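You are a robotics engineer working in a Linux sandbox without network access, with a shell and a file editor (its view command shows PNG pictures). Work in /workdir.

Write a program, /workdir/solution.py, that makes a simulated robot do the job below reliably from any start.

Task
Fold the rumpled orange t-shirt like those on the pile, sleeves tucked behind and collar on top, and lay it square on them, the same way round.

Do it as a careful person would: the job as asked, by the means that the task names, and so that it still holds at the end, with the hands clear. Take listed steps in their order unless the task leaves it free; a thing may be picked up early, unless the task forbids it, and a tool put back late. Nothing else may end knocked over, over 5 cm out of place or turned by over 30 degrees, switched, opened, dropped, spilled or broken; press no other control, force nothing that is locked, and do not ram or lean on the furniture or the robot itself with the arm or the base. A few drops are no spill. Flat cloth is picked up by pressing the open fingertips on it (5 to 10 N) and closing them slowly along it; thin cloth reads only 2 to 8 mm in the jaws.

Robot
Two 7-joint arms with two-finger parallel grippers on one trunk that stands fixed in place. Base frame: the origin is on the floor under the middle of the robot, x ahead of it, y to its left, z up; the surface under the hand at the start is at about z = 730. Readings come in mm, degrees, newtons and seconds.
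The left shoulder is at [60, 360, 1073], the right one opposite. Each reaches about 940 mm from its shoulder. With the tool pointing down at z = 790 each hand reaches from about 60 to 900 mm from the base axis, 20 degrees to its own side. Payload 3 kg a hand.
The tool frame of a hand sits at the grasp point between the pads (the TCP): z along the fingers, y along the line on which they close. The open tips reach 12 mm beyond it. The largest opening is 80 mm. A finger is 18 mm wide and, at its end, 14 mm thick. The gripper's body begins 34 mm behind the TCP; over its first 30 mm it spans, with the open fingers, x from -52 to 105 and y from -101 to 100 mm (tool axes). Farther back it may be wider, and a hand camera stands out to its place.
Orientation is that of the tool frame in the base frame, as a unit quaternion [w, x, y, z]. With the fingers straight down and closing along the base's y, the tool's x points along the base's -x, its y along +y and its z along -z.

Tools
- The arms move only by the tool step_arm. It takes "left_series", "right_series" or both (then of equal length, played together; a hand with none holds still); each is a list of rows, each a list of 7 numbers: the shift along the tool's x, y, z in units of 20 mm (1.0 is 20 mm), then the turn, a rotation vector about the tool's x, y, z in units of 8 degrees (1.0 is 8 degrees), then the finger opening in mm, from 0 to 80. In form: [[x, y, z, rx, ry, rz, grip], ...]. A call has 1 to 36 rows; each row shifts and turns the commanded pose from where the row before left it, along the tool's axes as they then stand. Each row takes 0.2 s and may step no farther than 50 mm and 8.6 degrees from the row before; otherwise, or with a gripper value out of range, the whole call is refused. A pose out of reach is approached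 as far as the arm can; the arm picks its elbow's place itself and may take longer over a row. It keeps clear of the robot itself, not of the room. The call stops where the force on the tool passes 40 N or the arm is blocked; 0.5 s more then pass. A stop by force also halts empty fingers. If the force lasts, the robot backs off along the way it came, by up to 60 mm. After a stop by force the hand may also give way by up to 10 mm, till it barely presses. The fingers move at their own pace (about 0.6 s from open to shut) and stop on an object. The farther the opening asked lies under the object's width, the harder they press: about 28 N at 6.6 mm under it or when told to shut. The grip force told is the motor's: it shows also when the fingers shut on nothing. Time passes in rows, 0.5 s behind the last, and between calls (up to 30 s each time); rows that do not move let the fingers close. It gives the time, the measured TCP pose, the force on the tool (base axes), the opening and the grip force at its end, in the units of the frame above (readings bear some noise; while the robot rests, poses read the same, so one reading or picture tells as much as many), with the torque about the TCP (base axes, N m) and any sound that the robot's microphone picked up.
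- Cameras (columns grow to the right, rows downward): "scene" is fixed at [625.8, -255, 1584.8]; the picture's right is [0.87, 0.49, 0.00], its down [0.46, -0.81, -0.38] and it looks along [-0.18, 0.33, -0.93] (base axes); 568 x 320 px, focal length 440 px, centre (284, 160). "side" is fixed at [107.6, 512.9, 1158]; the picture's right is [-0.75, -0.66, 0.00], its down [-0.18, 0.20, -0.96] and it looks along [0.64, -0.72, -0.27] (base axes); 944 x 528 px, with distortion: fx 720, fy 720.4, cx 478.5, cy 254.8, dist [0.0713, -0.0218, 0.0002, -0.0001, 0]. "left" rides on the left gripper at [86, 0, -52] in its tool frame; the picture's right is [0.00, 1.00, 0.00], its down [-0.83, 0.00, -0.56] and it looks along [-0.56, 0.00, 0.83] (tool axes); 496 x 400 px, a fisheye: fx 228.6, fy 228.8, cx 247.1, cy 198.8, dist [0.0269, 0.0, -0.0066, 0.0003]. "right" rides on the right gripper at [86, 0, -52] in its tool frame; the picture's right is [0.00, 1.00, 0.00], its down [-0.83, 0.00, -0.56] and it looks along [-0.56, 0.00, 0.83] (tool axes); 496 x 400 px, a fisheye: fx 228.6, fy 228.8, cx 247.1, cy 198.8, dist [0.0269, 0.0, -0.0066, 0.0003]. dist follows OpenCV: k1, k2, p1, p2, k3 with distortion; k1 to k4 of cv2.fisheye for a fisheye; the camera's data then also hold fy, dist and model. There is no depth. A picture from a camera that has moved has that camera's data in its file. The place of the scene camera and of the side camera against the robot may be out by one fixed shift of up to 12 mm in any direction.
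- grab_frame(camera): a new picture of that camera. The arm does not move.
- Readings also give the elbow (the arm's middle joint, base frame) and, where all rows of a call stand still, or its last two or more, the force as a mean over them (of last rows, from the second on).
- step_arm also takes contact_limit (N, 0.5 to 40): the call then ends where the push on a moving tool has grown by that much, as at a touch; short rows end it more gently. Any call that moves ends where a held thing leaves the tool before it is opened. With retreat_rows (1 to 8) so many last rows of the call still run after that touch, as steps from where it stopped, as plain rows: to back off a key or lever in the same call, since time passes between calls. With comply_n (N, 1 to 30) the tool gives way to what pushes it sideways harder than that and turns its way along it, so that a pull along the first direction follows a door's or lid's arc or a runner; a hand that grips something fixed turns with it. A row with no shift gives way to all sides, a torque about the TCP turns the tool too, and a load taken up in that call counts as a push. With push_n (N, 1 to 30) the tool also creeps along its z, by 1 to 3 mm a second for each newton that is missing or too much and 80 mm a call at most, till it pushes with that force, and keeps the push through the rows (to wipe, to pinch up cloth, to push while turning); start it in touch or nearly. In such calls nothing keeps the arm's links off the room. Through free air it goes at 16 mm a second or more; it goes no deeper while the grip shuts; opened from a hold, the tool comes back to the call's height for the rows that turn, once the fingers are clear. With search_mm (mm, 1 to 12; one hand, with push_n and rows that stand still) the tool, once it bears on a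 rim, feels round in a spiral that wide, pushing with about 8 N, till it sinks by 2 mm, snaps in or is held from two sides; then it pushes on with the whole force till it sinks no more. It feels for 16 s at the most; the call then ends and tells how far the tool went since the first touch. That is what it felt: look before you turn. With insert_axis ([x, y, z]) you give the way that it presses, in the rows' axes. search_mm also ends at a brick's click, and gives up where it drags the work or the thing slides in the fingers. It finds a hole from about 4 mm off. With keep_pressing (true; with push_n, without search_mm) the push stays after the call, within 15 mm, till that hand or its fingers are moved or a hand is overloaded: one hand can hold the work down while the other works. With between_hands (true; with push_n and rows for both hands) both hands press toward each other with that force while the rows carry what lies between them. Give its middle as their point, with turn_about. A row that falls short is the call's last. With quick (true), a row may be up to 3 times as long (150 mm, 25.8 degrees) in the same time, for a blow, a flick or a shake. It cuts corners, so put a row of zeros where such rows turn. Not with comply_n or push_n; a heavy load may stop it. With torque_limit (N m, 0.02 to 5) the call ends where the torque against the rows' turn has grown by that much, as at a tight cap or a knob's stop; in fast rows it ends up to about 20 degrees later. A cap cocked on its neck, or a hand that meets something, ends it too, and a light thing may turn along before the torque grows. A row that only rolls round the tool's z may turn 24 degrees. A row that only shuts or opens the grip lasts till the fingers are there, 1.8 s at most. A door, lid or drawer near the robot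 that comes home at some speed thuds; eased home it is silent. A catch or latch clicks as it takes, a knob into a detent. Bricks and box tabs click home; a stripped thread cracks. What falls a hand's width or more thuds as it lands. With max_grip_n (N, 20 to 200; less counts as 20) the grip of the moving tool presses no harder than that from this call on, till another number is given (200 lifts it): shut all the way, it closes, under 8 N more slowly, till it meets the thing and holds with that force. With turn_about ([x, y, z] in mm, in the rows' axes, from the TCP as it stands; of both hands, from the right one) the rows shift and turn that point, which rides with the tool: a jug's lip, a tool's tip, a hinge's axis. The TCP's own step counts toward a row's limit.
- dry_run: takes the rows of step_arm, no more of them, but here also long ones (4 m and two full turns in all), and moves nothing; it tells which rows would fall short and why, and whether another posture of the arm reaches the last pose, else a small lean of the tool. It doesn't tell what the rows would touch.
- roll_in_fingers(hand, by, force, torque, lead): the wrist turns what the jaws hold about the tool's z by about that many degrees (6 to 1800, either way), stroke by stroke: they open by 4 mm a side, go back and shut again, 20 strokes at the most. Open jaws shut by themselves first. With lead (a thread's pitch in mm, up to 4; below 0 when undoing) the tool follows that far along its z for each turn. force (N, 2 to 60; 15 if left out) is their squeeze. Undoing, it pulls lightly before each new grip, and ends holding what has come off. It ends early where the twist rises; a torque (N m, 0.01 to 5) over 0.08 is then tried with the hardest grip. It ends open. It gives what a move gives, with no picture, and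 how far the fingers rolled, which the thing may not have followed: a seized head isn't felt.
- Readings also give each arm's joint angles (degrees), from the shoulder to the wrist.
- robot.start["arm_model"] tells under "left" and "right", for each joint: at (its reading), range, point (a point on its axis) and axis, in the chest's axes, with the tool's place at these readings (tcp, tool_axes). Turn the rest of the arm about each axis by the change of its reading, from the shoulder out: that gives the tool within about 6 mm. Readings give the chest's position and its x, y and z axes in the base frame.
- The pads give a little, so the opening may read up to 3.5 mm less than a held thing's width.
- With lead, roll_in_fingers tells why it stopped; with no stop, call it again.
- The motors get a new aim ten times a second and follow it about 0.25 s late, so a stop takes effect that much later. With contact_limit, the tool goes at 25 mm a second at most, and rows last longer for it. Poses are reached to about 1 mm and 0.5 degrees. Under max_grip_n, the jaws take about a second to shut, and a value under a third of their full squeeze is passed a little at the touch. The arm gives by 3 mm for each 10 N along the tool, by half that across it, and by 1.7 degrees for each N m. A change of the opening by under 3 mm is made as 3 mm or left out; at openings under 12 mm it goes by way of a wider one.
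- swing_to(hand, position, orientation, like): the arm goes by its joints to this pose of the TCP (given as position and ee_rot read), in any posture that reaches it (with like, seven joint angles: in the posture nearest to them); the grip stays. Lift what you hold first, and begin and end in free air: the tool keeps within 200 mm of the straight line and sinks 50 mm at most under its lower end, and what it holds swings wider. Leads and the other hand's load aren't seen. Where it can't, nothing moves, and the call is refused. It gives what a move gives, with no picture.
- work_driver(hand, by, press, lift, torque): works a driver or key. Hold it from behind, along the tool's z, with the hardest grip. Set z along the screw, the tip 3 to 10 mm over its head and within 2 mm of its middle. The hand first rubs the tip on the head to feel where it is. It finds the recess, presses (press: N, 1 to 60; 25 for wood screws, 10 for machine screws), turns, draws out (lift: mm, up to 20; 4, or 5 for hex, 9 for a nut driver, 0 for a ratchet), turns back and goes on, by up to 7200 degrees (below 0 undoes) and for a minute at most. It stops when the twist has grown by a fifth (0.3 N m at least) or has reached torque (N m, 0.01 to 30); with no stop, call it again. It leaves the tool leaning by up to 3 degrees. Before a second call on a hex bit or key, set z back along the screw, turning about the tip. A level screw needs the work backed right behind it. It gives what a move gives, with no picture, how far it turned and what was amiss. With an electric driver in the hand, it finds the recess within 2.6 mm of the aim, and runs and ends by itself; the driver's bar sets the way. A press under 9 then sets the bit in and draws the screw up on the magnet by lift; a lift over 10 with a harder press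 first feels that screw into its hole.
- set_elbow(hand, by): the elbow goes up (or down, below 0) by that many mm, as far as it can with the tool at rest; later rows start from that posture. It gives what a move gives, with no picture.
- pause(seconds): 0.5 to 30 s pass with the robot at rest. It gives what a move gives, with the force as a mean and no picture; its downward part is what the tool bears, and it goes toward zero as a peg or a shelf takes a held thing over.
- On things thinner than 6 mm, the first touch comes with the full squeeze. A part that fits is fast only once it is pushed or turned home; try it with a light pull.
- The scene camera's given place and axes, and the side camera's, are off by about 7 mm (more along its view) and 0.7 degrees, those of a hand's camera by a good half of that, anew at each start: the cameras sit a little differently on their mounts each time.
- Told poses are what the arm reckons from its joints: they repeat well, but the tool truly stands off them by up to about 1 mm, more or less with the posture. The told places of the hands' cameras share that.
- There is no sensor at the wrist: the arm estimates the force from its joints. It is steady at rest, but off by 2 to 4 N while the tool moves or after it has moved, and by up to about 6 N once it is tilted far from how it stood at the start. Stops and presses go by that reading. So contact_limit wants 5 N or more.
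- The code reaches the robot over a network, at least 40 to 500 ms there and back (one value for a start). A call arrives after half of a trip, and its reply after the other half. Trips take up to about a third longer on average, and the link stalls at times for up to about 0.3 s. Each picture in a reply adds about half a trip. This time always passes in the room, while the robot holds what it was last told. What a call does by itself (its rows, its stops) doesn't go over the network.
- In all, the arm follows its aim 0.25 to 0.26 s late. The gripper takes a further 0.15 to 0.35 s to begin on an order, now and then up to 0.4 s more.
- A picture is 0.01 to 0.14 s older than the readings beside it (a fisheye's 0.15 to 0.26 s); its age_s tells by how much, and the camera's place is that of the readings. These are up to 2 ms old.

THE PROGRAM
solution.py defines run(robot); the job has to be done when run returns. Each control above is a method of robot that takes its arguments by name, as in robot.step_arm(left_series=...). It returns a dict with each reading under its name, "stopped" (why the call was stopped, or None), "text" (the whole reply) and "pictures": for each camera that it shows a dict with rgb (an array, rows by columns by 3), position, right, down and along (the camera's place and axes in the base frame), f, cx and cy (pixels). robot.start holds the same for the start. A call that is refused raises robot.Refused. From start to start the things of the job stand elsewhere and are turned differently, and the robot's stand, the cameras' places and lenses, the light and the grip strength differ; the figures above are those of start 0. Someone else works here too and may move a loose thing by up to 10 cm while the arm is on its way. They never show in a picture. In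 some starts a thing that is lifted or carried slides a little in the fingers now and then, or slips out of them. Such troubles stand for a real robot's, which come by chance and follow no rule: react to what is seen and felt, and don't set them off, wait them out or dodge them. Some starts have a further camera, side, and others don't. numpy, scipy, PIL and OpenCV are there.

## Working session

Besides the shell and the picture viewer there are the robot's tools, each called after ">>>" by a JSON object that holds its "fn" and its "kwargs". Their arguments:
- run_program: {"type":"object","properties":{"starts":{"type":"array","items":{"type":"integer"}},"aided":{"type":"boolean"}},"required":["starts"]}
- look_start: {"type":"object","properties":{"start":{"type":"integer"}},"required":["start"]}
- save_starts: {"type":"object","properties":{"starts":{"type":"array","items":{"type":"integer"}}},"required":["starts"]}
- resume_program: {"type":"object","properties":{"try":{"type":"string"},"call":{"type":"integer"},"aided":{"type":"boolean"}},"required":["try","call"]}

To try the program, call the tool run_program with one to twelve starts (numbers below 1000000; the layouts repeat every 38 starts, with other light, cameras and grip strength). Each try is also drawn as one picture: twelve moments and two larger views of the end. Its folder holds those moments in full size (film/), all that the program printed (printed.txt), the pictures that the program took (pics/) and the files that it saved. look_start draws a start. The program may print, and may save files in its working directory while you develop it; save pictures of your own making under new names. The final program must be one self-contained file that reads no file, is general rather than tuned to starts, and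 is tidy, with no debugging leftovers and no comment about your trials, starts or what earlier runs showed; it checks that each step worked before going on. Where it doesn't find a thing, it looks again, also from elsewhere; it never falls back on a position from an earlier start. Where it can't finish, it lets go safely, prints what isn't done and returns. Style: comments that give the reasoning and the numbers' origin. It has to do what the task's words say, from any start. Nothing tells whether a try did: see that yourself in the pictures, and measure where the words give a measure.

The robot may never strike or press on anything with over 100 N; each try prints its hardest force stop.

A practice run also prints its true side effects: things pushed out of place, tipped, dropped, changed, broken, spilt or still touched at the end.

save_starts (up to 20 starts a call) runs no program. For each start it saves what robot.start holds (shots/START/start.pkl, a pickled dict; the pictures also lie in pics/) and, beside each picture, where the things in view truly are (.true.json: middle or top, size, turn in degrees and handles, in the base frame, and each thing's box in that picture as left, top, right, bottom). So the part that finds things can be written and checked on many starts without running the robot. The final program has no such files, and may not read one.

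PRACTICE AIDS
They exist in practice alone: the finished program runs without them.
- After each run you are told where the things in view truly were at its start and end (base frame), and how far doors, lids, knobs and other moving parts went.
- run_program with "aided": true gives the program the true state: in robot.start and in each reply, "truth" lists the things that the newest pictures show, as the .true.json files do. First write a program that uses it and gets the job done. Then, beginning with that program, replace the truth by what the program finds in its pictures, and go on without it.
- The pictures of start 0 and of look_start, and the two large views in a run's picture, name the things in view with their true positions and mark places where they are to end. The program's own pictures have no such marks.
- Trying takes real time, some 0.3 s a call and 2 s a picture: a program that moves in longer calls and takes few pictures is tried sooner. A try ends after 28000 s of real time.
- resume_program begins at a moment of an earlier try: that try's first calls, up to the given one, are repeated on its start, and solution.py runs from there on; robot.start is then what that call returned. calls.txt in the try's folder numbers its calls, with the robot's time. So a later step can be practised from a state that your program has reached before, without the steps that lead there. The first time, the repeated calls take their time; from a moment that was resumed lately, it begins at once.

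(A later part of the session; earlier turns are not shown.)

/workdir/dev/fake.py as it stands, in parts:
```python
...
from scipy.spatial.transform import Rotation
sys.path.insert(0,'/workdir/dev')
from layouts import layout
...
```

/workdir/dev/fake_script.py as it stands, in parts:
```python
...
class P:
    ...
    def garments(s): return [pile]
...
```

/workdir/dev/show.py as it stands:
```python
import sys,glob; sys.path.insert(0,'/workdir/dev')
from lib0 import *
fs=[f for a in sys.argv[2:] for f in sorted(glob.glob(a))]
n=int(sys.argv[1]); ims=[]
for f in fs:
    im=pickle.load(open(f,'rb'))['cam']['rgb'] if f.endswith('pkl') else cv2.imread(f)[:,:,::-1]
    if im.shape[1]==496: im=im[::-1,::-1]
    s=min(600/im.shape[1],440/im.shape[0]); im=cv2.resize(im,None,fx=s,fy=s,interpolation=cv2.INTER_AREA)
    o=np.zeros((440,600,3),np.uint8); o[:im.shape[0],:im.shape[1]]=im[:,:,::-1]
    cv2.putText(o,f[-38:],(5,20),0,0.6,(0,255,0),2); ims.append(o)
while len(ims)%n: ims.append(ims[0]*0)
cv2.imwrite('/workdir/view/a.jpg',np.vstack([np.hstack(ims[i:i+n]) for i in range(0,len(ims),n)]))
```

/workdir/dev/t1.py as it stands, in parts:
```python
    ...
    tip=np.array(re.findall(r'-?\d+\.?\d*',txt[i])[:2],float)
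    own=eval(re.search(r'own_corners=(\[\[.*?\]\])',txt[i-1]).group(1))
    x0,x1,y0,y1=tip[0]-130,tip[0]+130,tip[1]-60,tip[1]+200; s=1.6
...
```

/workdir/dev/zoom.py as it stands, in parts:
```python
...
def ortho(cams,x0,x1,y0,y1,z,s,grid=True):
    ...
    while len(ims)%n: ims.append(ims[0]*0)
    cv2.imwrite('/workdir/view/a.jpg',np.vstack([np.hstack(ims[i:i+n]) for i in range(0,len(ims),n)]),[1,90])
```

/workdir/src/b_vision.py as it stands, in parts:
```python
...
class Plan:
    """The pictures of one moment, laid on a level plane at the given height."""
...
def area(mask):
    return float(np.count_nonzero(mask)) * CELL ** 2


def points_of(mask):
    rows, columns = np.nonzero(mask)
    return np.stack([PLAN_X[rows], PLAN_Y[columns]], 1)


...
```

>>> {"fn": "run_program", "kwargs": {"starts": [0,1,2,3,6,7,10,11,13,16,26,28], "aided": true}}

```text
start 0: the program ran to its end; ended at 169 s after 77 calls; force stops 0; side effects: shirt is still touched; picture: runs/008_start0/film.png
truly, at the start (base frame, mm): orange t-shirt middle [641.0, -54.0, 756.0], its own corners (two of the hem, then the upper outer ends) [[585.0, -73.0, 736.0], [614.0, -28.0, 732.0], [649.0, -88.0, 731.0], [650.0, 91.0, 737.0]], the middle of its top edge [684.0, -19.0, 732.0], 20% lying open; folded orange t-shirt middle [686.0, -355.0, 761.0], turned -89.0 degrees; folded orange t-shirt middle [684.0, -363.0, 740.0], turned -92.0 degrees
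truly, at the end (base frame, mm): orange t-shirt middle [502.0, -1.0, 739.0], its own corners (two of the hem, then the upper outer ends) [[619.0, -252.0, 732.0], [427.0, -244.0, 736.0], [549.0, 151.0, 738.0], [458.0, 77.0, 756.0]], the middle of its top edge [495.0, 209.0, 732.0], 49% lying open; folded orange t-shirt middle [684.0, -363.0, 740.0], turned -92.0 degrees; folded orange t-shirt middle [686.0, -355.0, 761.0], turned -89.0 degrees
EXC Trouble('a move fell short: stopped in row 2 (left hand): the held thing left the tool; the commande

start 1: the program ran to its end; ended at 100 s after 41 calls; force stops 1, the hardest at 40 N; side effects: none; picture: runs/008_start1/film.png
truly, at the start (base frame, mm): orange t-shirt middle [646.0, -4.0, 756.0], its own corners (two of the hem, then the upper outer ends) [[600.0, -43.0, 736.0], [611.0, 10.0, 732.0], [665.0, -33.0, 731.0], [600.0, 134.0, 737.0]], the middle of its top edge [672.0, 44.0, 732.0], 20% lying open; folded orange t-shirt middle [703.0, -377.0, 761.0], turned -59.0 degrees; folded orange t-shirt middle [706.0, -384.0, 740.0], turned -62.0 degrees
truly, at the end (base frame, mm): orange t-shirt middle [610.0, 1.0, 735.0], its own corners (two of the hem, then the upper outer ends) [[759.0, -245.0, 732.0], [433.0, -234.0, 726.0], [615.0, 121.0, 744.0], [843.0, 132.0, 734.0]], the middle of its top edge [577.0, 211.0, 732.0], 81% lying open; folded orange t-shirt middle [704.0, -376.0, 761.0], turned -59.0 degrees; folded orange t-shirt middle [707.0, -384.0, 740.0], turned -62.0 degrees; wash basket middle [995.0, 510.0, 795.0], turned -90.0 degrees
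EXC Trouble('a move fell short: stopped in row 13 (right hand): the force on the tool passed its limit a

start 2: the program ran to its end; ended at 212 s after 100 calls; force stops 0; side effects: none; picture: runs/008_start2/film.png
truly, at the start (base frame, mm): orange t-shirt middle [684.0, 121.0, 756.0], its own corners (two of the hem, then the upper outer ends) [[643.0, 77.0, 736.0], [648.0, 130.0, 732.0], [706.0, 94.0, 731.0], [621.0, 253.0, 737.0]], the middle of its top edge [704.0, 172.0, 732.0], 20% lying open; folded orange t-shirt middle [668.0, -204.0, 761.0], turned -118.0 degrees; folded orange t-shirt middle [662.0, -206.0, 740.0], turned -121.0 degrees
truly, at the end (base frame, mm): orange t-shirt middle [644.0, -192.0, 792.0], its own corners (two of the hem, then the upper outer ends) [[743.0, -222.0, 773.0], [699.0, -250.0, 773.0], [708.0, -194.0, 806.0], [597.0, -164.0, 784.0]], the middle of its top edge [760.0, -244.0, 786.0], 23% lying open; folded orange t-shirt middle [668.0, -205.0, 761.0], turned -118.0 degrees; folded orange t-shirt middle [662.0, -206.0, 740.0], turned -121.0 degrees

start 3: the program ran to its end; ended at 139 s after 64 calls; force stops 0; side effects: none; picture: runs/008_start3/film.png
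truly, at the start (base frame, mm): orange t-shirt middle [551.0, -83.0, 756.0], its own corners (two of the hem, then the upper outer ends) [[493.0, -95.0, 736.0], [528.0, -54.0, 732.0], [554.0, -117.0, 731.0], [578.0, 61.0, 737.0]], the middle of its top edge [598.0, -53.0, 732.0], 20% lying open; folded orange t-shirt middle [583.0, -421.0, 761.0], turned -72.0 degrees; folded orange t-shirt middle [585.0, -422.0, 740.0], turned -74.0 degrees; wash basket middle [845.0, 360.0, 795.0], turned -90.0 degrees
truly, at the end (base frame, mm): orange t-shirt middle [467.0, -32.0, 736.0], its own corners (two of the hem, then the upper outer ends) [[586.0, -284.0, 732.0], [370.0, -279.0, 739.0], [489.0, 99.0, 746.0], [675.0, 89.0, 731.0]], the middle of its top edge [431.0, 174.0, 732.0], 69% lying open; folded orange t-shirt middle [583.0, -421.0, 761.0], turned -72.0 degrees; folded orange t-shirt middle [585.0, -422.0, 740.0], turned -74.0 degrees
EXC Trouble('a move fell short: out of reach')

start 6: the program ran to its end; ended at 69 s after 28 calls; force stops 0; side effects: shirt is still touched; picture: runs/008_start6/film.png
truly, at the start (base frame, mm): orange t-shirt middle [441.0, -205.0, 756.0], its own corners (two of the hem, then the upper outer ends) [[393.0, -241.0, 736.0], [407.0, -189.0, 732.0], [458.0, -235.0, 731.0], [403.0, -63.0, 737.0]], the middle of its top edge [470.0, -158.0, 732.0], 21% lying open; folded orange t-shirt middle [484.0, -540.0, 761.0], turned -80.0 degrees; folded orange t-shirt middle [486.0, -541.0, 740.0], turned -83.0 degrees
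truly, at the end (base frame, mm): orange t-shirt middle [404.0, -74.0, 746.0], its own corners (two of the hem, then the upper outer ends) [[521.0, -107.0, 732.0], [340.0, -296.0, 787.0], [566.0, -213.0, 732.0], [327.0, 215.0, 732.0]], the middle of its top edge [524.0, 18.0, 732.0], 51% lying open; folded orange t-shirt middle [484.0, -540.0, 761.0], turned -80.0 degrees; folded orange t-shirt middle [486.0, -541.0, 740.0], turned -83.0 degrees; wash basket middle [745.0, 260.0, 795.0], turned -90.0 degrees
EXC Trouble('a move fell short: out of reach')

start 7: the program ran to its end; ended at 90 s after 41 calls; force stops 1, the hardest at 40 N; side effects: shirt pile is still touched; picture: runs/008_start7/film.png
truly, at the start (base frame, mm): orange t-shirt middle [606.0, -45.0, 756.0], its own corners (two of the hem, then the upper outer ends) [[546.0, -48.0, 736.0], [587.0, -13.0, 732.0], [603.0, -80.0, 731.0], [654.0, 93.0, 737.0]], the middle of its top edge [656.0, -23.0, 732.0], 20% lying open; folded orange t-shirt middle [614.0, -321.0, 761.0], turned -121.0 degrees; folded orange t-shirt middle [609.0, -323.0, 740.0], turned -123.0 degrees
truly, at the end (base frame, mm): orange t-shirt middle [564.0, 57.0, 735.0], its own corners (two of the hem, then the upper outer ends) [[711.0, -190.0, 732.0], [415.0, -174.0, 744.0], [574.0, 177.0, 738.0], [793.0, 192.0, 735.0]], the middle of its top edge [527.0, 267.0, 732.0], 78% lying open; folded orange t-shirt middle [614.0, -321.0, 761.0], turned -121.0 degrees; folded orange t-shirt middle [609.0, -323.0, 740.0], turned -123.0 degrees; wash basket middle [945.0, 460.0, 795.0], turned -90.0 degrees
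EXC Trouble('a move fell short: stopped in row 12 (right hand): the force on the tool passed its limit a

start 10: the program ran to its end; ended at 173 s after 78 calls; force stops 1, the hardest at 40 N; side effects: shirt pile is still touched; picture: runs/008_start10/film.png
truly, at the start (base frame, mm): orange t-shirt middle [430.0, 43.0, 756.0], its own corners (two of the hem, then the upper outer ends) [[376.0, 18.0, 736.0], [400.0, 66.0, 732.0], [441.0, 10.0, 731.0], [422.0, 189.0, 737.0]], the middle of its top edge [468.0, 83.0, 732.0], 21% lying open; folded orange t-shirt middle [381.0, -311.0, 761.0], turned -93.0 degrees; wash basket middle [745.0, 560.0, 795.0], turned -90.0 degrees; folded orange t-shirt middle [378.0, -322.0, 740.0], turned -96.0 degrees
truly, at the end (base frame, mm): orange t-shirt middle [452.0, 51.0, 740.0], its own corners (two of the hem, then the upper outer ends) [[568.0, -198.0, 746.0], [366.0, -185.0, 735.0], [491.0, 181.0, 746.0], [436.0, 131.0, 748.0]], the middle of its top edge [442.0, 258.0, 732.0], 49% lying open; folded orange t-shirt middle [381.0, -310.0, 760.0], turned -93.0 degrees; folded orange t-shirt middle [378.0, -322.0, 740.0], turned -95.0 degrees
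EXC Trouble('a move fell short: stopped in row 17 (left hand): the force on the tool passed its limit at

start 11: the program ran to its end; ended at 57 s after 21 calls; force stops 0; side effects: shirt is still touched; picture: runs/008_start11/film.png
truly, at the start (base frame, mm): orange t-shirt middle [741.0, 81.0, 756.0], its own corners (two of the hem, then the upper outer ends) [[696.0, 42.0, 736.0], [706.0, 94.0, 732.0], [761.0, 52.0, 731.0], [693.0, 219.0, 737.0]], the middle of its top edge [767.0, 130.0, 732.0], 20% lying open; folded orange t-shirt middle [801.0, -301.0, 761.0], turned -118.0 degrees; folded orange t-shirt middle [795.0, -303.0, 740.0], turned -121.0 degrees
truly, at the end (base frame, mm): orange t-shirt middle [655.0, -109.0, 1029.0], its own corners (two of the hem, then the upper outer ends) [[745.0, -68.0, 951.0], [671.0, -89.0, 778.0], [617.0, -156.0, 817.0], [687.0, -111.0, 1333.0]], the middle of its top edge [728.0, -140.0, 1065.0], 12% lying open
EXC Trouble('the lowest corner keeps curling under')

start 13: the program ran to its end; ended at 214 s after 103 calls; force stops 0; side effects: none; picture: runs/008_start13/film.png
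truly, at the start (base frame, mm): orange t-shirt middle [615.0, -205.0, 756.0], its own corners (two of the hem, then the upper outer ends) [[558.0, -219.0, 736.0], [591.0, -177.0, 732.0], [620.0, -239.0, 731.0], [635.0, -60.0, 737.0]], the middle of its top edge [661.0, -173.0, 732.0], 20% lying open; folded orange t-shirt middle [650.0, -586.0, 761.0], turned -74.0 degrees; folded orange t-shirt middle [652.0, -588.0, 740.0], turned -77.0 degrees
truly, at the end (base frame, mm): orange t-shirt middle [603.0, -588.0, 789.0], its own corners (two of the hem, then the upper outer ends) [[680.0, -517.0, 773.0], [704.0, -618.0, 773.0], [613.0, -529.0, 798.0], [585.0, -557.0, 778.0]], the middle of its top edge [707.0, -533.0, 773.0], 24% lying open; folded orange t-shirt middle [650.0, -586.0, 761.0], turned -74.0 degrees; folded orange t-shirt middle [652.0, -588.0, 740.0], turned -77.0 degrees

start 16: the program ran to its end; ended at 100 s after 40 calls; force stops 0; side effects: none; picture: runs/008_start16/film.png
truly, at the start (base frame, mm): orange t-shirt middle [721.0, -154.0, 756.0], its own corners (two of the hem, then the upper outer ends) [[661.0, -153.0, 736.0], [704.0, -121.0, 732.0], [716.0, -189.0, 731.0], [779.0, -20.0, 737.0]], the middle of its top edge [773.0, -136.0, 732.0], 20% lying open; folded orange t-shirt middle [568.0, -424.0, 761.0], turned -89.0 degrees; folded orange t-shirt middle [566.0, -433.0, 740.0], turned -92.0 degrees
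truly, at the end (base frame, mm): orange t-shirt middle [561.0, -63.0, 737.0], its own corners (two of the hem, then the upper outer ends) [[708.0, -307.0, 732.0], [379.0, -297.0, 735.0], [571.0, 52.0, 744.0], [774.0, 77.0, 736.0]], the middle of its top edge [525.0, 144.0, 732.0], 76% lying open; folded orange t-shirt middle [568.0, -424.0, 761.0], turned -89.0 degrees; folded orange t-shirt middle [566.0, -433.0, 740.0], turned -92.0 degrees
EXC Trouble('not open')

start 26: the program ran to its end; ended at 134 s after 64 calls; force stops 0; side effects: none; picture: runs/008_start26/film.png
truly, at the start (base frame, mm): orange t-shirt middle [557.0, 51.0, 756.0], its own corners (two of the hem, then the upper outer ends) [[499.0, 35.0, 736.0], [531.0, 79.0, 732.0], [562.0, 17.0, 731.0], [573.0, 197.0, 737.0]], the middle of its top edge [601.0, 85.0, 732.0], 20% lying open; folded orange t-shirt middle [479.0, -245.0, 761.0], turned -80.0 degrees; folded orange t-shirt middle [481.0, -246.0, 740.0], turned -83.0 degrees
truly, at the end (base frame, mm): orange t-shirt middle [471.0, 136.0, 738.0], its own corners (two of the hem, then the upper outer ends) [[584.0, -107.0, 732.0], [373.0, -113.0, 733.0], [496.0, 266.0, 747.0], [670.0, 275.0, 735.0]], the middle of its top edge [410.0, 330.0, 732.0], 66% lying open; folded orange t-shirt middle [479.0, -245.0, 761.0], turned -80.0 degrees; folded orange t-shirt middle [481.0, -246.0, 740.0], turned -83.0 degrees
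EXC Trouble('a move fell short: out of reach')

start 28: the program ran to its end; ended at 128 s after 64 calls; force stops 0; side effects: none; picture: runs/008_start28/film.png
truly, at the start (base frame, mm): orange t-shirt middle [441.0, 58.0, 756.0], its own corners (two of the hem, then the upper outer ends) [[381.0, 55.0, 736.0], [422.0, 90.0, 732.0], [438.0, 23.0, 731.0], [490.0, 195.0, 737.0]], the middle of its top edge [491.0, 80.0, 732.0], 20% lying open; folded orange t-shirt middle [391.0, -209.0, 761.0], turned -102.0 degrees; folded orange t-shirt middle [388.0, -221.0, 740.0], turned -105.0 degrees
truly, at the end (base frame, mm): orange t-shirt middle [470.0, 160.0, 737.0], its own corners (two of the hem, then the upper outer ends) [[590.0, -94.0, 732.0], [382.0, -83.0, 738.0], [486.0, 296.0, 744.0], [685.0, 287.0, 733.0]], the middle of its top edge [426.0, 363.0, 734.0], 70% lying open; folded orange t-shirt middle [391.0, -209.0, 761.0], turned -102.0 degrees; folded orange t-shirt middle [388.0, -221.0, 740.0], turned -105.0 degrees
EXC Trouble('a move fell short: out of reach')
```

```bash
cd /workdir && cat > dev/sheet.py <<'E'
"sheet.py RUN starts(comma|all) glob [cols] [half-size mm] [scale]: crops of the plan pictures round the shirt, one row a start"
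import sys,glob,os,re,cv2,numpy as np,pickle
sys.path.insert(0,'/workdir/dev')
from zoom import *
run=sys.argv[1]; starts=sorted(int(d.split('start')[1]) for d in glob.glob(f'/workdir/runs/{run}_start*')) if sys.argv[2]=='all' else list(map(int,sys.argv[2].split(',')))
pat=re.compile(sys.argv[3]); cols=int(sys.argv[4]); half=float(sys.argv[5]) if len(sys.argv)>5 else 310; sc=float(sys.argv[6]) if len(sys.argv)>6 else 0.55
N=int(2*half*sc); ims=[]
for n in starts:
    d=f'/workdir/runs/{run}_start{n}/'
    fs=sorted((f for f in os.listdir(d) if re.match(r'[ds]\d\d_',f) and not f.endswith('png') and pat.search(f)),key=lambda f:f[1:3])
    for f in fs:
        if f.endswith('pkl'):
            cams=pickle.load(open(d+f,'rb')); z=785 if 'end' in f or 'pile' in f else 737
            plan=Plan(cams,float(z)); g=plan.garments()
            if 'end' in f or 'pile' in f: m=max(g,key=lambda m:area(m&plan.cream))
            else: m=max(g,key=lambda m:points_of(m)[:,1].mean()+area(m)/1000)
            p=points_of(m); c=(p.min(0)+p.max(0))/2
            im=ortho(cams,c[0]-half,c[0]+half,c[1]-half,c[1]+half,z,sc,False)
        else:
            im=cv2.imread(d+f); h,w=im.shape[:2]; k=N/min(w,int(h*1.3)); im=cv2.resize(im,None,fx=k,fy=k,interpolation=cv2.INTER_AREA); x=max(0,(im.shape[1]-N)//2); im=im[:,x:x+N]
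        o=np.zeros((N,N,3),np.uint8); o[:min(N,im.shape[0]),:min(N,im.shape[1])]=im[:N,:N]
        cv2.putText(o,f'{n} {f[:-4]}',(4,14),0,0.5,(0,130,0),2); ims.append(o)
while len(ims)%cols: ims.append(ims[0]*0)
cv2.imwrite('/workdir/view/a.jpg',np.vstack([np.hstack(ims[i:i+cols]) for i in range(0,len(ims),cols)]),[1,88])
E
python3 dev/sheet.py 008 2,13,0,10 '(laid|turned|strip|bundle|end).pkl' 6; head -1 runs/008_start0/log.txt; for n in 0 1 2 3 6 7 10 11 13 16 26 28; do echo "== $n"; grep -v "^#" runs/008_start$n/log.txt | grep -v "^ \|^Trace\|^start\|Trouble" | cut -c1-150 | tr '\n' ';' | sed "s/pinched //g; s/'left'/l/g; s/'right'/r/g; s/score //g;s/angle //g"; echo; done
```

```text
start 0 /workdir/runs/008_start0
== 0
near 349.0 pile_left -254.0 basket 292.0 yc 3.5 xn 374.0;{l: 4.0};tail [452. -74.] [-0.7  -0.71] 408;{r: 3.0};diagonal 511 -138 [667.  68.] print 7384.0;{l: 6.6};laid 488 -84.5 [473. 231.] up False;turn_over [604. 204.] [ 628. -246.] [489. 108.] [ 601. -249.] [489.  81.];{l: 3.3, r: 3.6};turned 528 -83.4 [485. 238.] up True;turn_over [597. 221.] [ 646. -236.] [489. 105.] [ 594. -233.] [480.  54.];{l: 3.3, r: 3.3};turned 488 -83.9 [470. 233.] up False;{l: 3.6, r: 4.3};flap left 149 234 130;flap right 478 100 2;strip 322 119.1 [ 676. -220.] up False;widths [[-81.0, 101.0], [-69.0, 97.0], [-79.0, 91.0], [-105.0, 93.0], [-127.0, 103.0]];;
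== 1
near 453.0 pile_left -256.0 basket 334.0 yc 1.5 xn 478.0;{l: 3.6};tail [710. -26.] [ 0.26 -0.97] 365;tail [652. -76.] [ 0.12 -0.99] 407;{r: 3.4};diagonal 551 -142 [751.  51.] print 7364.0;{l: 3.4};laid 460 -82.1 [565. 229.] up False;turn_over [698. 204.] [ 846. -432.] [694. 188.] [ 821. -449.] [707. 161.];;
== 2
near 443.0 pile_left -74.0 basket 600.0 yc 183.5 xn 468.0;{l: 3.4};tail [536.  72.] [-0.35 -0.94] 411;{r: 3.2};diagonal 555 -136 [752. 251.] print 7192.0;{l: 4.0};laid 529 -82.9 [556. 409.] up False;turn_over [689. 382.] [718. -66.] [491. 101.] [691. -64.] [486.  74.];{l: 4.0, r: 3.6};turned 563 -82.3 [562. 415.] up True;turn_over [675. 398.] [740. -48.] [483. 114.] [688. -45.] [473.  63.];{l: 4.2, r: 3.2};turned 457 -81.4 [545. 411.] up False;{l: 4.8, r: 3.4};flap left 150 205 101;flap right 475 107 9;strip 322 120.4 [763. -26.] up False;widths [[-69.0, 84.0], [-80.0, 87.0], [-87.0, 91.0], [-113.0, 95.0], [-136.0, 95.0]];{l: 3.2};bundle [[9.0, -95.0], [230.0, 96.0]];pile [ 662. -205.] 211 229 -29.4;{r: 8.0};
== 3
near 297.0 pile_left -300.0 basket 178.0 yc -42.5 xn 330;{l: 3.6};tail [440. -36.] [ 0.12 -0.99] 367;tail [450. -72.] [-0.34 -0.94] 403;{r: 3.8};diagonal 477 -134 [610.  17.] print 7016.0;{l: 3.2};laid 573 -83.7 [422. 180.] up False;turn_over [554. 150.] [ 608. -288.] [486. 134.] [ 582. -297.] [492. 107.];{l: 3.6, r: 4.4};turned 593 -80.3 [418. 191.] up True;turn_over [531. 176.] [ 626. -258.] [478. 129.] [ 576. -267.] [478.  78.];{l: 5.8, r: 3.2};;
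== 6
near 201.0 pile_left -424.0 basket 66.0 yc -70.0 xn 330;{l: 4.0};tail [396. -64.] [-0.47 -0.88] 399;{r: 6.3};diagonal 432 -147 [540. -75.] print 7364.0;{l: 6.1};;
== 7
near 403.0 pile_left -202.0 basket 284.0 yc 55.5 xn 428.0;{l: 4.0};tail [634. -18.] [ 0.56 -0.83] 370;tail [598. -54.] [-0.08 -1.  ] 403;{r: 4.0};diagonal 522 -138 [709. 116.] print 7528.0;{l: 6.8};laid 485 -80.9 [515. 283.] up False;turn_over [648. 262.] [ 724. -196.] [506. 131.] [ 727. -387.] [695. 104.];;
== 10
near 205.0 pile_left -216.0 basket 378.0 yc 41.5 xn 330;{l: 3.6};tail [396. -42.] [-0.18 -0.98] 379;tail [472. -78.] [ 0.13 -0.99] 411;{r: 2.9};diagonal 623 -130 [592. 119.] print 3896.0;{l: 3.4};laid 561 -79.2 [423. 269.] up False;turn_over [557. 250.] [ 638. -192.] [494. 125.] [ 611. -196.] [493.  98.];{l: 3.4, r: 3.6};turned 575 -80.4 [434. 280.] up True;turn_over [547. 266.] [ 620. -184.] [488. 106.] [ 568. -185.] [480.  55.];{l: 4.2, r: 3.6};turned 452 -82.6 [420. 266.] up False;{l: 4.6, r: 3.1};flap left 150 223 119;flap right 470 114 16;strip 319 55.6 [ 283. -164.] up False;widths [[-87.0, 93.0], [-71.0, 92.0], [-80.0, 90.0], [-100.0, 96.0], [-129.0, 100.0]];;
== 11
near 499.0 pile_left -182.0 basket 600.0 yc 75.5 xn 524.0;{l: 3.6};tail [644.   0.] [ 0.21 -0.98] 370;tail [698.  -6.] [-0.01 -1.  ] 376;tail [684.   8.] [ 0.09 -1.  ] 361;;
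== 13
near 347.0 pile_left -464.0 basket 122.0 yc -70.0 xn 372.0;{l: 3.7};tail [482. -62.] [-0.26 -0.97] 393;tail [566. -76.] [ 0.18 -0.98] 410;{r: 3.1};diagonal 566 -134 [630.  -8.] print 6328.0;{l: 3.7};laid 632 -82.4 [478. 158.] up False;turn_over [610. 135.] [ 676. -300.] [480. 136.] [ 649. -305.] [481. 109.];{l: 3.7, r: 6.8};turned 598 -83.4 [475. 162.] up True;turn_over [587. 140.] [ 666. -290.] [471. 138.] [ 615. -293.] [468.  87.];{l: 6.8, r: 4.3};turned 612 -83.3 [465. 156.] up False;{l: 3.4, r: 3.4};flap left 150 205 101;flap right 468 123 25;strip 301 56.3 [ 323. -273.] up False;widths [[-89.0, 92.0], [-79.0, 92.0], [-92.0, 91.0], [-113.0, 97.0], [-133.0, 98.0]];{l: 2.8};bundle [[16.0, -100.0], [234.0, 98.0]];pile [ 651. -592.] 232 211 15.3;{r: 8.7};
== 16
near 397.0 pile_left -326.0 basket -200.0 yc -68.5 xn 422.0;{l: 4.6};tail [552. -42.] [ 0.43 -0.9 ] 372;tail [562. -80.] [-0.1  -0.99] 410;{r: 4.4};diagonal 521 -135 [693.  -2.] print 7100.0;{l: 3.0};laid 379 -83.9 [522. 159.] up False;;
== 26
near 249.0 pile_left -140.0 basket 326.0 yc 117.5 xn 330;{l: 6.0};tail [370.  62.] [-0.43 -0.9 ] 356;tail [486.  14.] [ 0.14 -0.99] 399;{r: 3.2};diagonal 510 -138 [591. 185.] print 7220.0;{l: 3.6};laid 475 -78.8 [404. 351.] up False;turn_over [538. 333.] [ 632. -114.] [500. 134.] [ 605. -118.] [499. 107.];{l: 3.6, r: 4.8};turned 572 -77.8 [412. 355.] up True;turn_over [526. 347.] [ 634. -102.] [493. 120.] [ 582. -105.] [485.  69.];{l: 3.6, r: 5.0};;
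== 28
near 205.0 pile_left -108.0 basket 384.0 yc 149.5 xn 330;{l: 4.0};tail [418.  68.] [ 0.28 -0.96] 378;tail [476.  28.] [ 0.12 -0.99] 415;{r: 4.8};diagonal 512 -140 [621. 199.] print 7608.0;{l: 2.7};laid 475 -84.5 [450. 367.] up False;turn_over [582. 337.] [ 614. -118.] [499. 116.] [ 587. -119.] [497.  89.];{l: 4.0, r: 4.2};turned 560 -81.2 [440. 383.] up True;turn_over [553. 366.] [616. -84.] [489. 102.] [565. -89.] [486.  51.];{l: 3.4, r: 3.6};;
```

View /workdir/view/a.jpg

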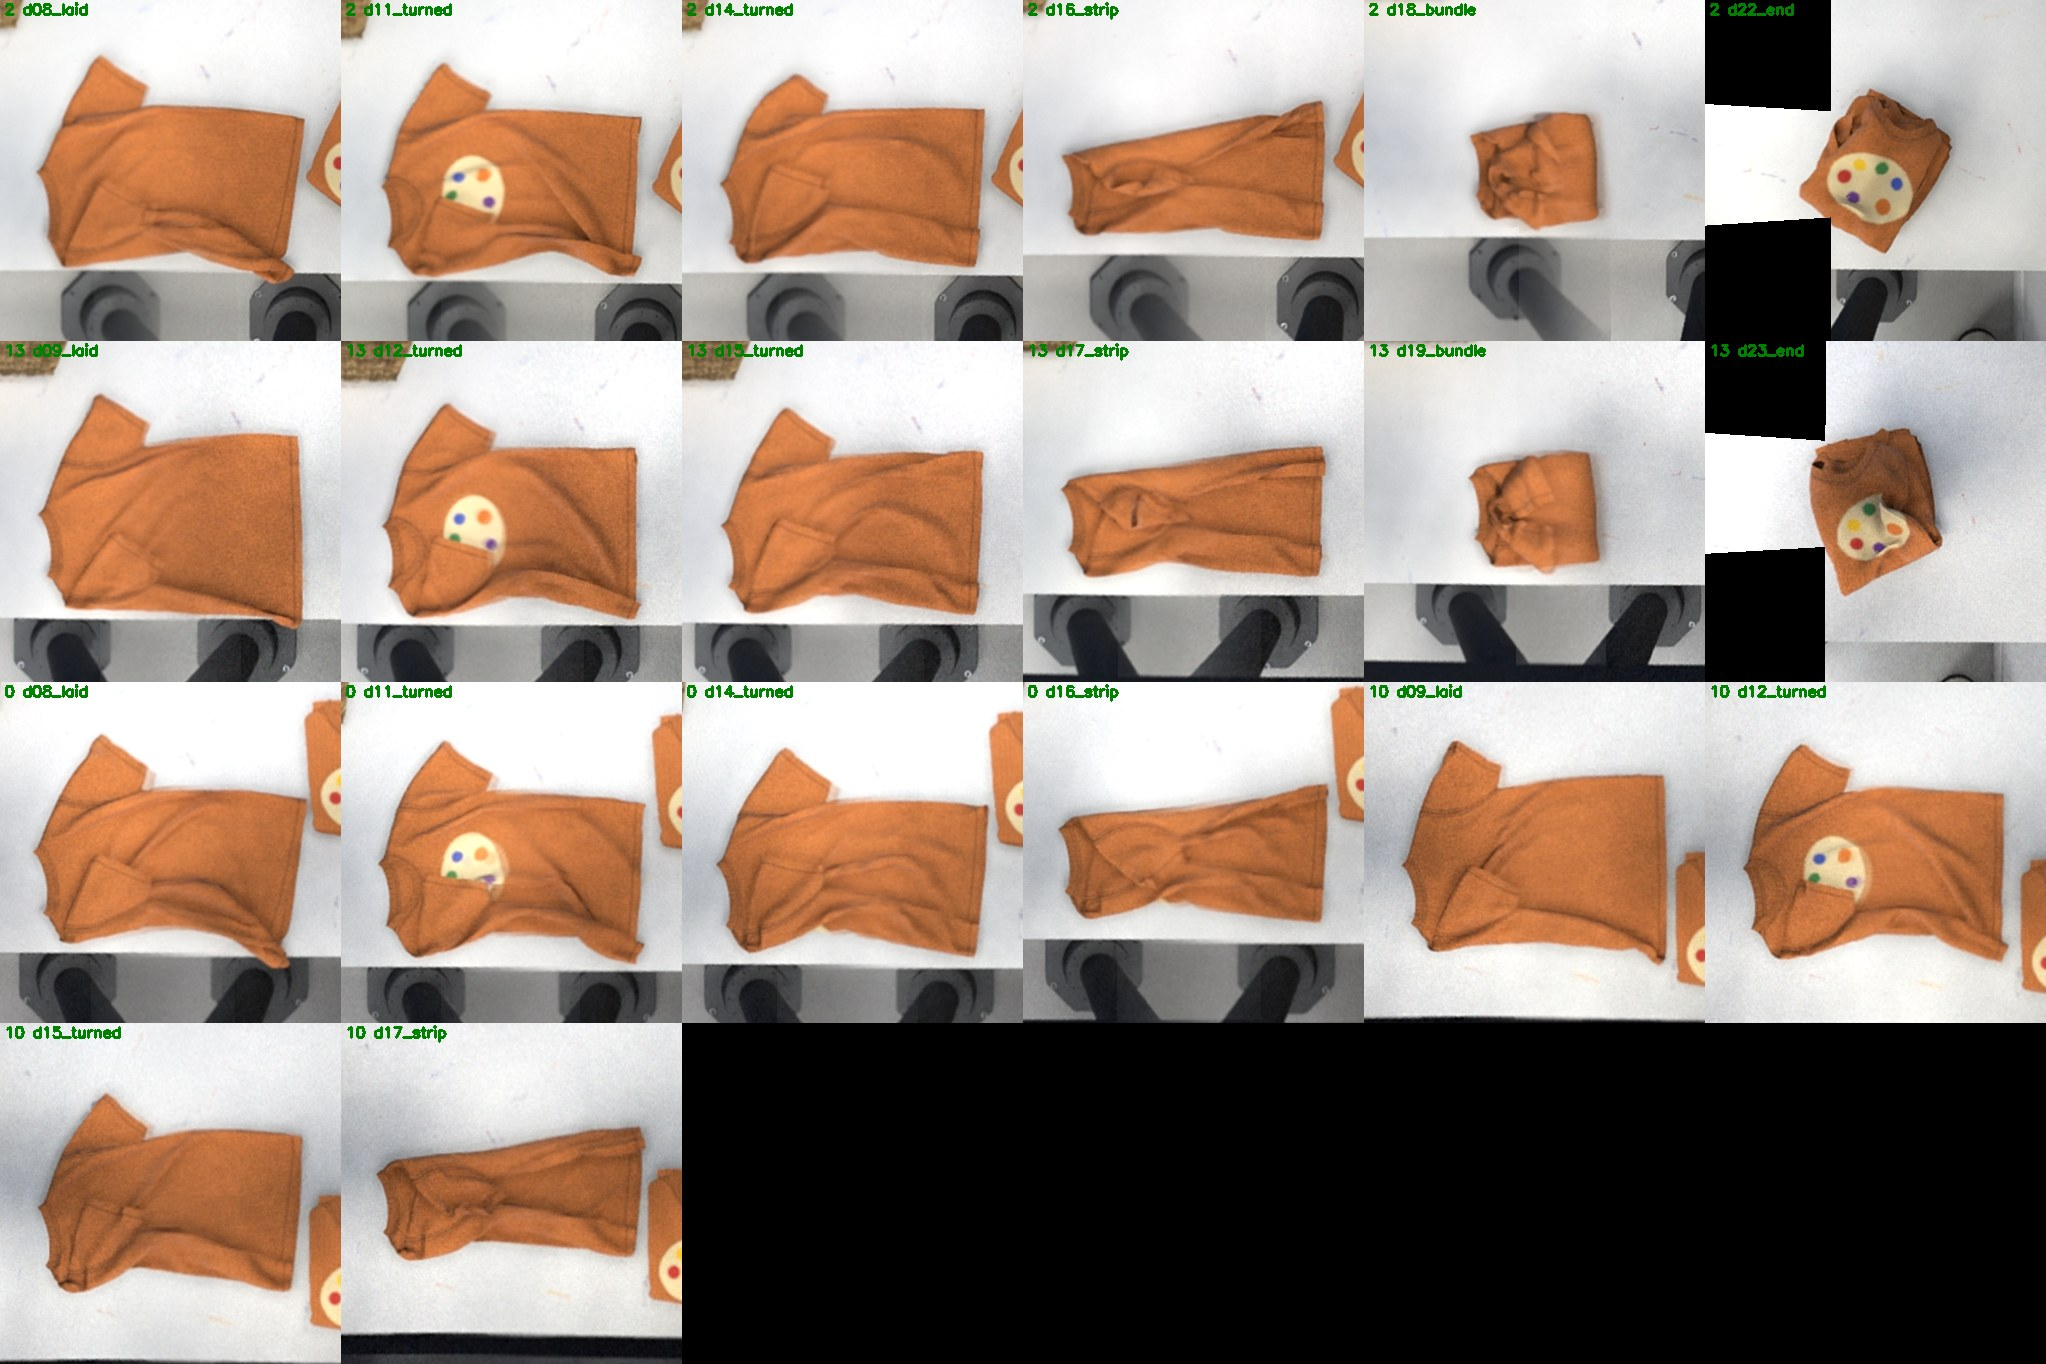

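```bash
cd /workdir && grep "^#" runs/008_start13/log.txt | sed -n '24,200p' | cut -c1-200 | sed 's/own_corners//; s/lies_open/open/; s/step //'; python3 dev/show.py 4 runs/008_start2/s*side.jpg
```

```text
#27 pic left top_z=778 =[[556,-97,732],[389,-304,770],[682,-148,735],[352,225,742]] open=0.62 neck=[573,114,732]
#28 [473s t=63.7] 10  | l [631,-8,754] F[0,0,1] w43.7 
#29 [479s t=64.9] 2  | l [632,-8,746] F[-1,0,1] w43.7 
#30 [497s t=67.8] 4 {'push_n': 7.0} | l [631,-7,744] F[0,-2,7] w3.7 
#31 [533s t=72.8] 21  | l [823,106,1130] F[-2,0,-1] w3.7 | r [823,-282,1160] F[1,0,-2] w2.8 
#32 pic side top_z=1167 =[[839,-299,827],[831,-298,1161],[862,41,1009],[808,75,739]] open=0.14 neck=[848,142,1009]
#33 pic scene top_z=1167 =[[845,-298,828],[831,-298,1161],[863,41,1009],[809,74,739]] open=0.14 neck=[839,146,1010]
#34 [571s t=78.3] 19  | l [380,106,756] F[1,1,0] w3.7 | r [352,-282,758] F[1,-1,2] w2.8 
#35 pic side top_z=761 =[[662,-300,732],[359,-299,749],[500,49,746],[750,78,735]] open=0.81 neck=[482,154,732]
#37 [583s t=80.4] 1  | l [377,105,758] F[1,1,-1] w39.7 | r [352,-283,758] F[1,-1,2] w40.0 
#38 [592s t=84.8] 10  | l [502,131,1130] F[0,0,0] w79.7 | r [502,-269,1130] F[0,0,0] w80.0 
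#39 pic left top_z=754 =[[663,-300,732],[346,-310,735],[500,48,745],[750,78,735]] open=0.83 neck=[483,155,732]
#41 [598s t=88.9] 11  | l [614,118,753] F[-1,0,0] w43.7 | r [647,-289,754] F[-1,0,2] w44.0 
#42 [604s t=90.0] 2  | l [613,118,746] F[0,1,1] w43.7 | r [647,-290,746] F[1,-1,3] w44.0 
#43 [637s t=96.4] 4 {'push_n': 7.0} | l [613,117,745] F[0,1,6] w3.7 | r [649,-289,746] F[-1,-1,8] w6.8 
#44 [658s t=100.8] 18  | l [822,96,1131] F[-1,2,-1] w3.7 | r [821,-282,1131] F[0,0,0] w3.7 
#45 pic side top_z=1136 =[[822,-292,1116],[815,-297,833],[816,67,741],[862,71,1003]] open=0.14 neck=[837,145,1010]
#46 pic scene top_z=1136 =[[822,-292,1116],[810,-296,833],[826,66,741],[861,71,1003]] open=0.14 neck=[840,145,1011]
#47 [681s t=105.5] 16  | l [377,95,758] F[0,1,0] w3.7 | r [379,-282,755] F[2,-1,1] w3.7 
#48 pic side top_z=764 =[[379,-293,741],[647,-294,732],[743,70,734],[499,86,738]] open=0.74 neck=[470,155,732]
#50 [692s t=107.6] 1  | l [376,95,758] F[0,0,0] w39.7 | r [377,-282,758] F[2,0,0] w39.7 
#51 [696s t=110.3] 9  | l [501,130,1130] F[-1,0,0] w79.7 | r [502,-269,1130] F[0,0,0] w79.7 
#52 pic left top_z=764 =[[375,-295,737],[648,-294,732],[743,70,734],[500,85,738]] open=0.75 neck=[471,156,732]
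#54 [701s t=114.2] 10  | l [589,125,753] F[-1,-1,1] w43.7 | r [614,-278,754] F[0,0,1] w43.7 
#55 [706s t=115.3] 2  | l [589,124,746] F[0,0,0] w43.7 | r [613,-278,746] F[1,-1,2] w43.7 
#56 [735s t=121.6] 4 {'push_n': 7.0} | l [590,122,744] F[1,-1,7] w6.8 | r [614,-278,746] F[1,0,7] w4.3 
#57 [760s t=126.0] 18  | l [821,102,1132] F[-1,0,0] w3.7 | r [823,-282,1131] F[0,0,0] w4.0 
#58 pic side top_z=1136 =[[824,-302,856],[829,-301,1097],[866,65,982],[788,63,758]] open=0.17 neck=[824,148,1022]
#59 pic scene top_z=1136 =[[822,-302,856],[829,-301,1097],[866,65,982],[797,64,757]] open=0.17 neck=[815,146,1021]
#60 [795s t=132.3] 18  | l [379,103,756] F[0,1,0] w3.7 | r [376,-283,758] F[2,-1,0] w4.0 
#61 pic side top_z=767 =[[630,-307,732],[399,-302,738],[530,74,746],[734,66,735]] open=0.71 neck=[471,151,732]
#63 [805s t=134.4] 1  | l [377,102,758] F[-1,2,-1] w39.7 | r [377,-283,758] F[1,-1,0] w40.0 
#64 [810s t=140.6] 9  | l [501,131,1129] F[-2,0,1] w79.7 | r [501,-271,1131] F[0,1,0] w80.0 
#65 pic left top_z=766 =[[630,-307,732],[400,-303,738],[531,75,745],[734,66,735]] open=0.71 neck=[472,152,732]
#67 [818s t=145.5] 11  | l [687,33,753] F[-1,1,0] w39.7 | r [641,-292,753] F[0,-1,0] w40.0 
#68 [821s t=146.6] 2  | l [686,31,747] F[0,1,1] w39.7 | r [643,-294,747] F[0,0,2] w40.0 
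#69 [854s t=153.0] 4 {'push_n': 7.0} | l [687,31,744] F[0,0,7] w3.4 | r [642,-294,745] F[-2,0,7] w3.4 
#70 [867s t=156.0] 11  | l [481,8,754] F[0,-2,2] w3.4 | r [588,-300,754] F[1,0,1] w3.4 
#71 pic side top_z=768 =[[588,-312,739],[417,-308,738],[536,65,740],[515,27,757]] open=0.5 neck=[485,151,732]
#72 pic scene top_z=768 =[[589,-312,739],[417,-308,738],[536,65,740],[515,27,757]] open=0.5 neck=[485,151,732]
#73 [880s t=158.2] 1  | l [481,7,755] F[-1,-1,0] w39.4 | r [588,-300,755] F[1,0,0] w40.3 
#74 [887s t=160.7] 9  | l [503,132,1129] F[0,0,-1] w79.4 | r [503,-272,1130] F[0,-1,-1] w80.0 
#75 pic left top_z=771 =[[594,-312,741],[417,-308,738],[537,66,741],[523,38,755]] open=0.51 neck=[485,151,732]
#77 [891s t=163.7] 6  | r [432,-500,1110] F[1,1,-1] w80.0 
#78 [893s t=167.6] 16  | l [503,-290,754] F[1,1,0] w43.4 
#79 [895s t=168.8] 2  | l [504,-291,746] F[0,0,1] w43.4 
#80 [907s t=171.5] 4 {'push_n': 7.0} | l [505,-290,744] F[2,0,8] w2.8 
#81 [925s t=175.6] 17  | l [472,116,766] F[-1,0,1] w2.8 
#82 pic side top_z=779 =[[487,59,766],[467,70,754],[537,58,740],[520,37,747]] open=0.24 neck=[488,143,732]
#84 [936s t=177.7] 1  | l [472,114,768] F[0,1,0] w40.0 
#85 [943s t=181.4] 15  | l [503,190,1080] F[1,1,-1] w80.0 | r [502,-210,1078] F[0,-1,0] w80.0 
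#86 pic left top_z=778 =[[490,57,765],[467,68,753],[537,58,740],[520,36,748]] open=0.24 neck=[488,143,732]
#88 [946s t=185.2] 10  | l [448,560,1111] F[1,0,-1] w80.0 | r [640,-616,1059] F[1,0,0] w80.0 
#90 [951s t=189.7] 17  | r [487,-47,757] F[0,1,2] w76.0 
#91 [958s t=190.8] 2  | r [488,-45,752] F[0,-2,4] w76.0 
#92 [983s t=194.4] 4 {'push_n': 7.0} | r [488,-46,753] F[-1,0,7] w8.7 
#93 [1058s t=202.1] 34  | r [806,-551,1014] F[1,0,0] w7.8 
#94 pic side top_z=1034 =[[739,-499,813],[771,-604,802],[784,-499,909],[780,-516,944]] open=0.1 neck=[838,-510,819]
#95 pic scene top_z=1034 =[[737,-498,814],[769,-604,803],[783,-499,909],[780,-516,944]] open=0.1 neck=[836,-510,819]
#96 [1091s t=207.8] 15  | r [546,-620,801] F[2,-1,2] w7.8 
#97 pic side top_z=850 =[[679,-517,773],[704,-618,773],[613,-530,798],[585,-556,777]] open=0.2 neck=[706,-533,773]
#98 pic scene top_z=850 =[[679,-517,773],[704,-618,773],[613,-530,798],[585,-557,777]] open=0.2 neck=[706,-533,773]
#99 [1104s t=209.9] 1  | r [546,-621,798] F[1,-2,0] w49.9 
#100 [1112s t=213.0] 8  | r [650,-622,1060] F[1,-2,0] w80.0 
#101 pic right top_z=830 =[[680,-517,773],[704,-618,773],[613,-529,798],[585,-557,778]] open=0.24 neck=[707,-533,773]
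```

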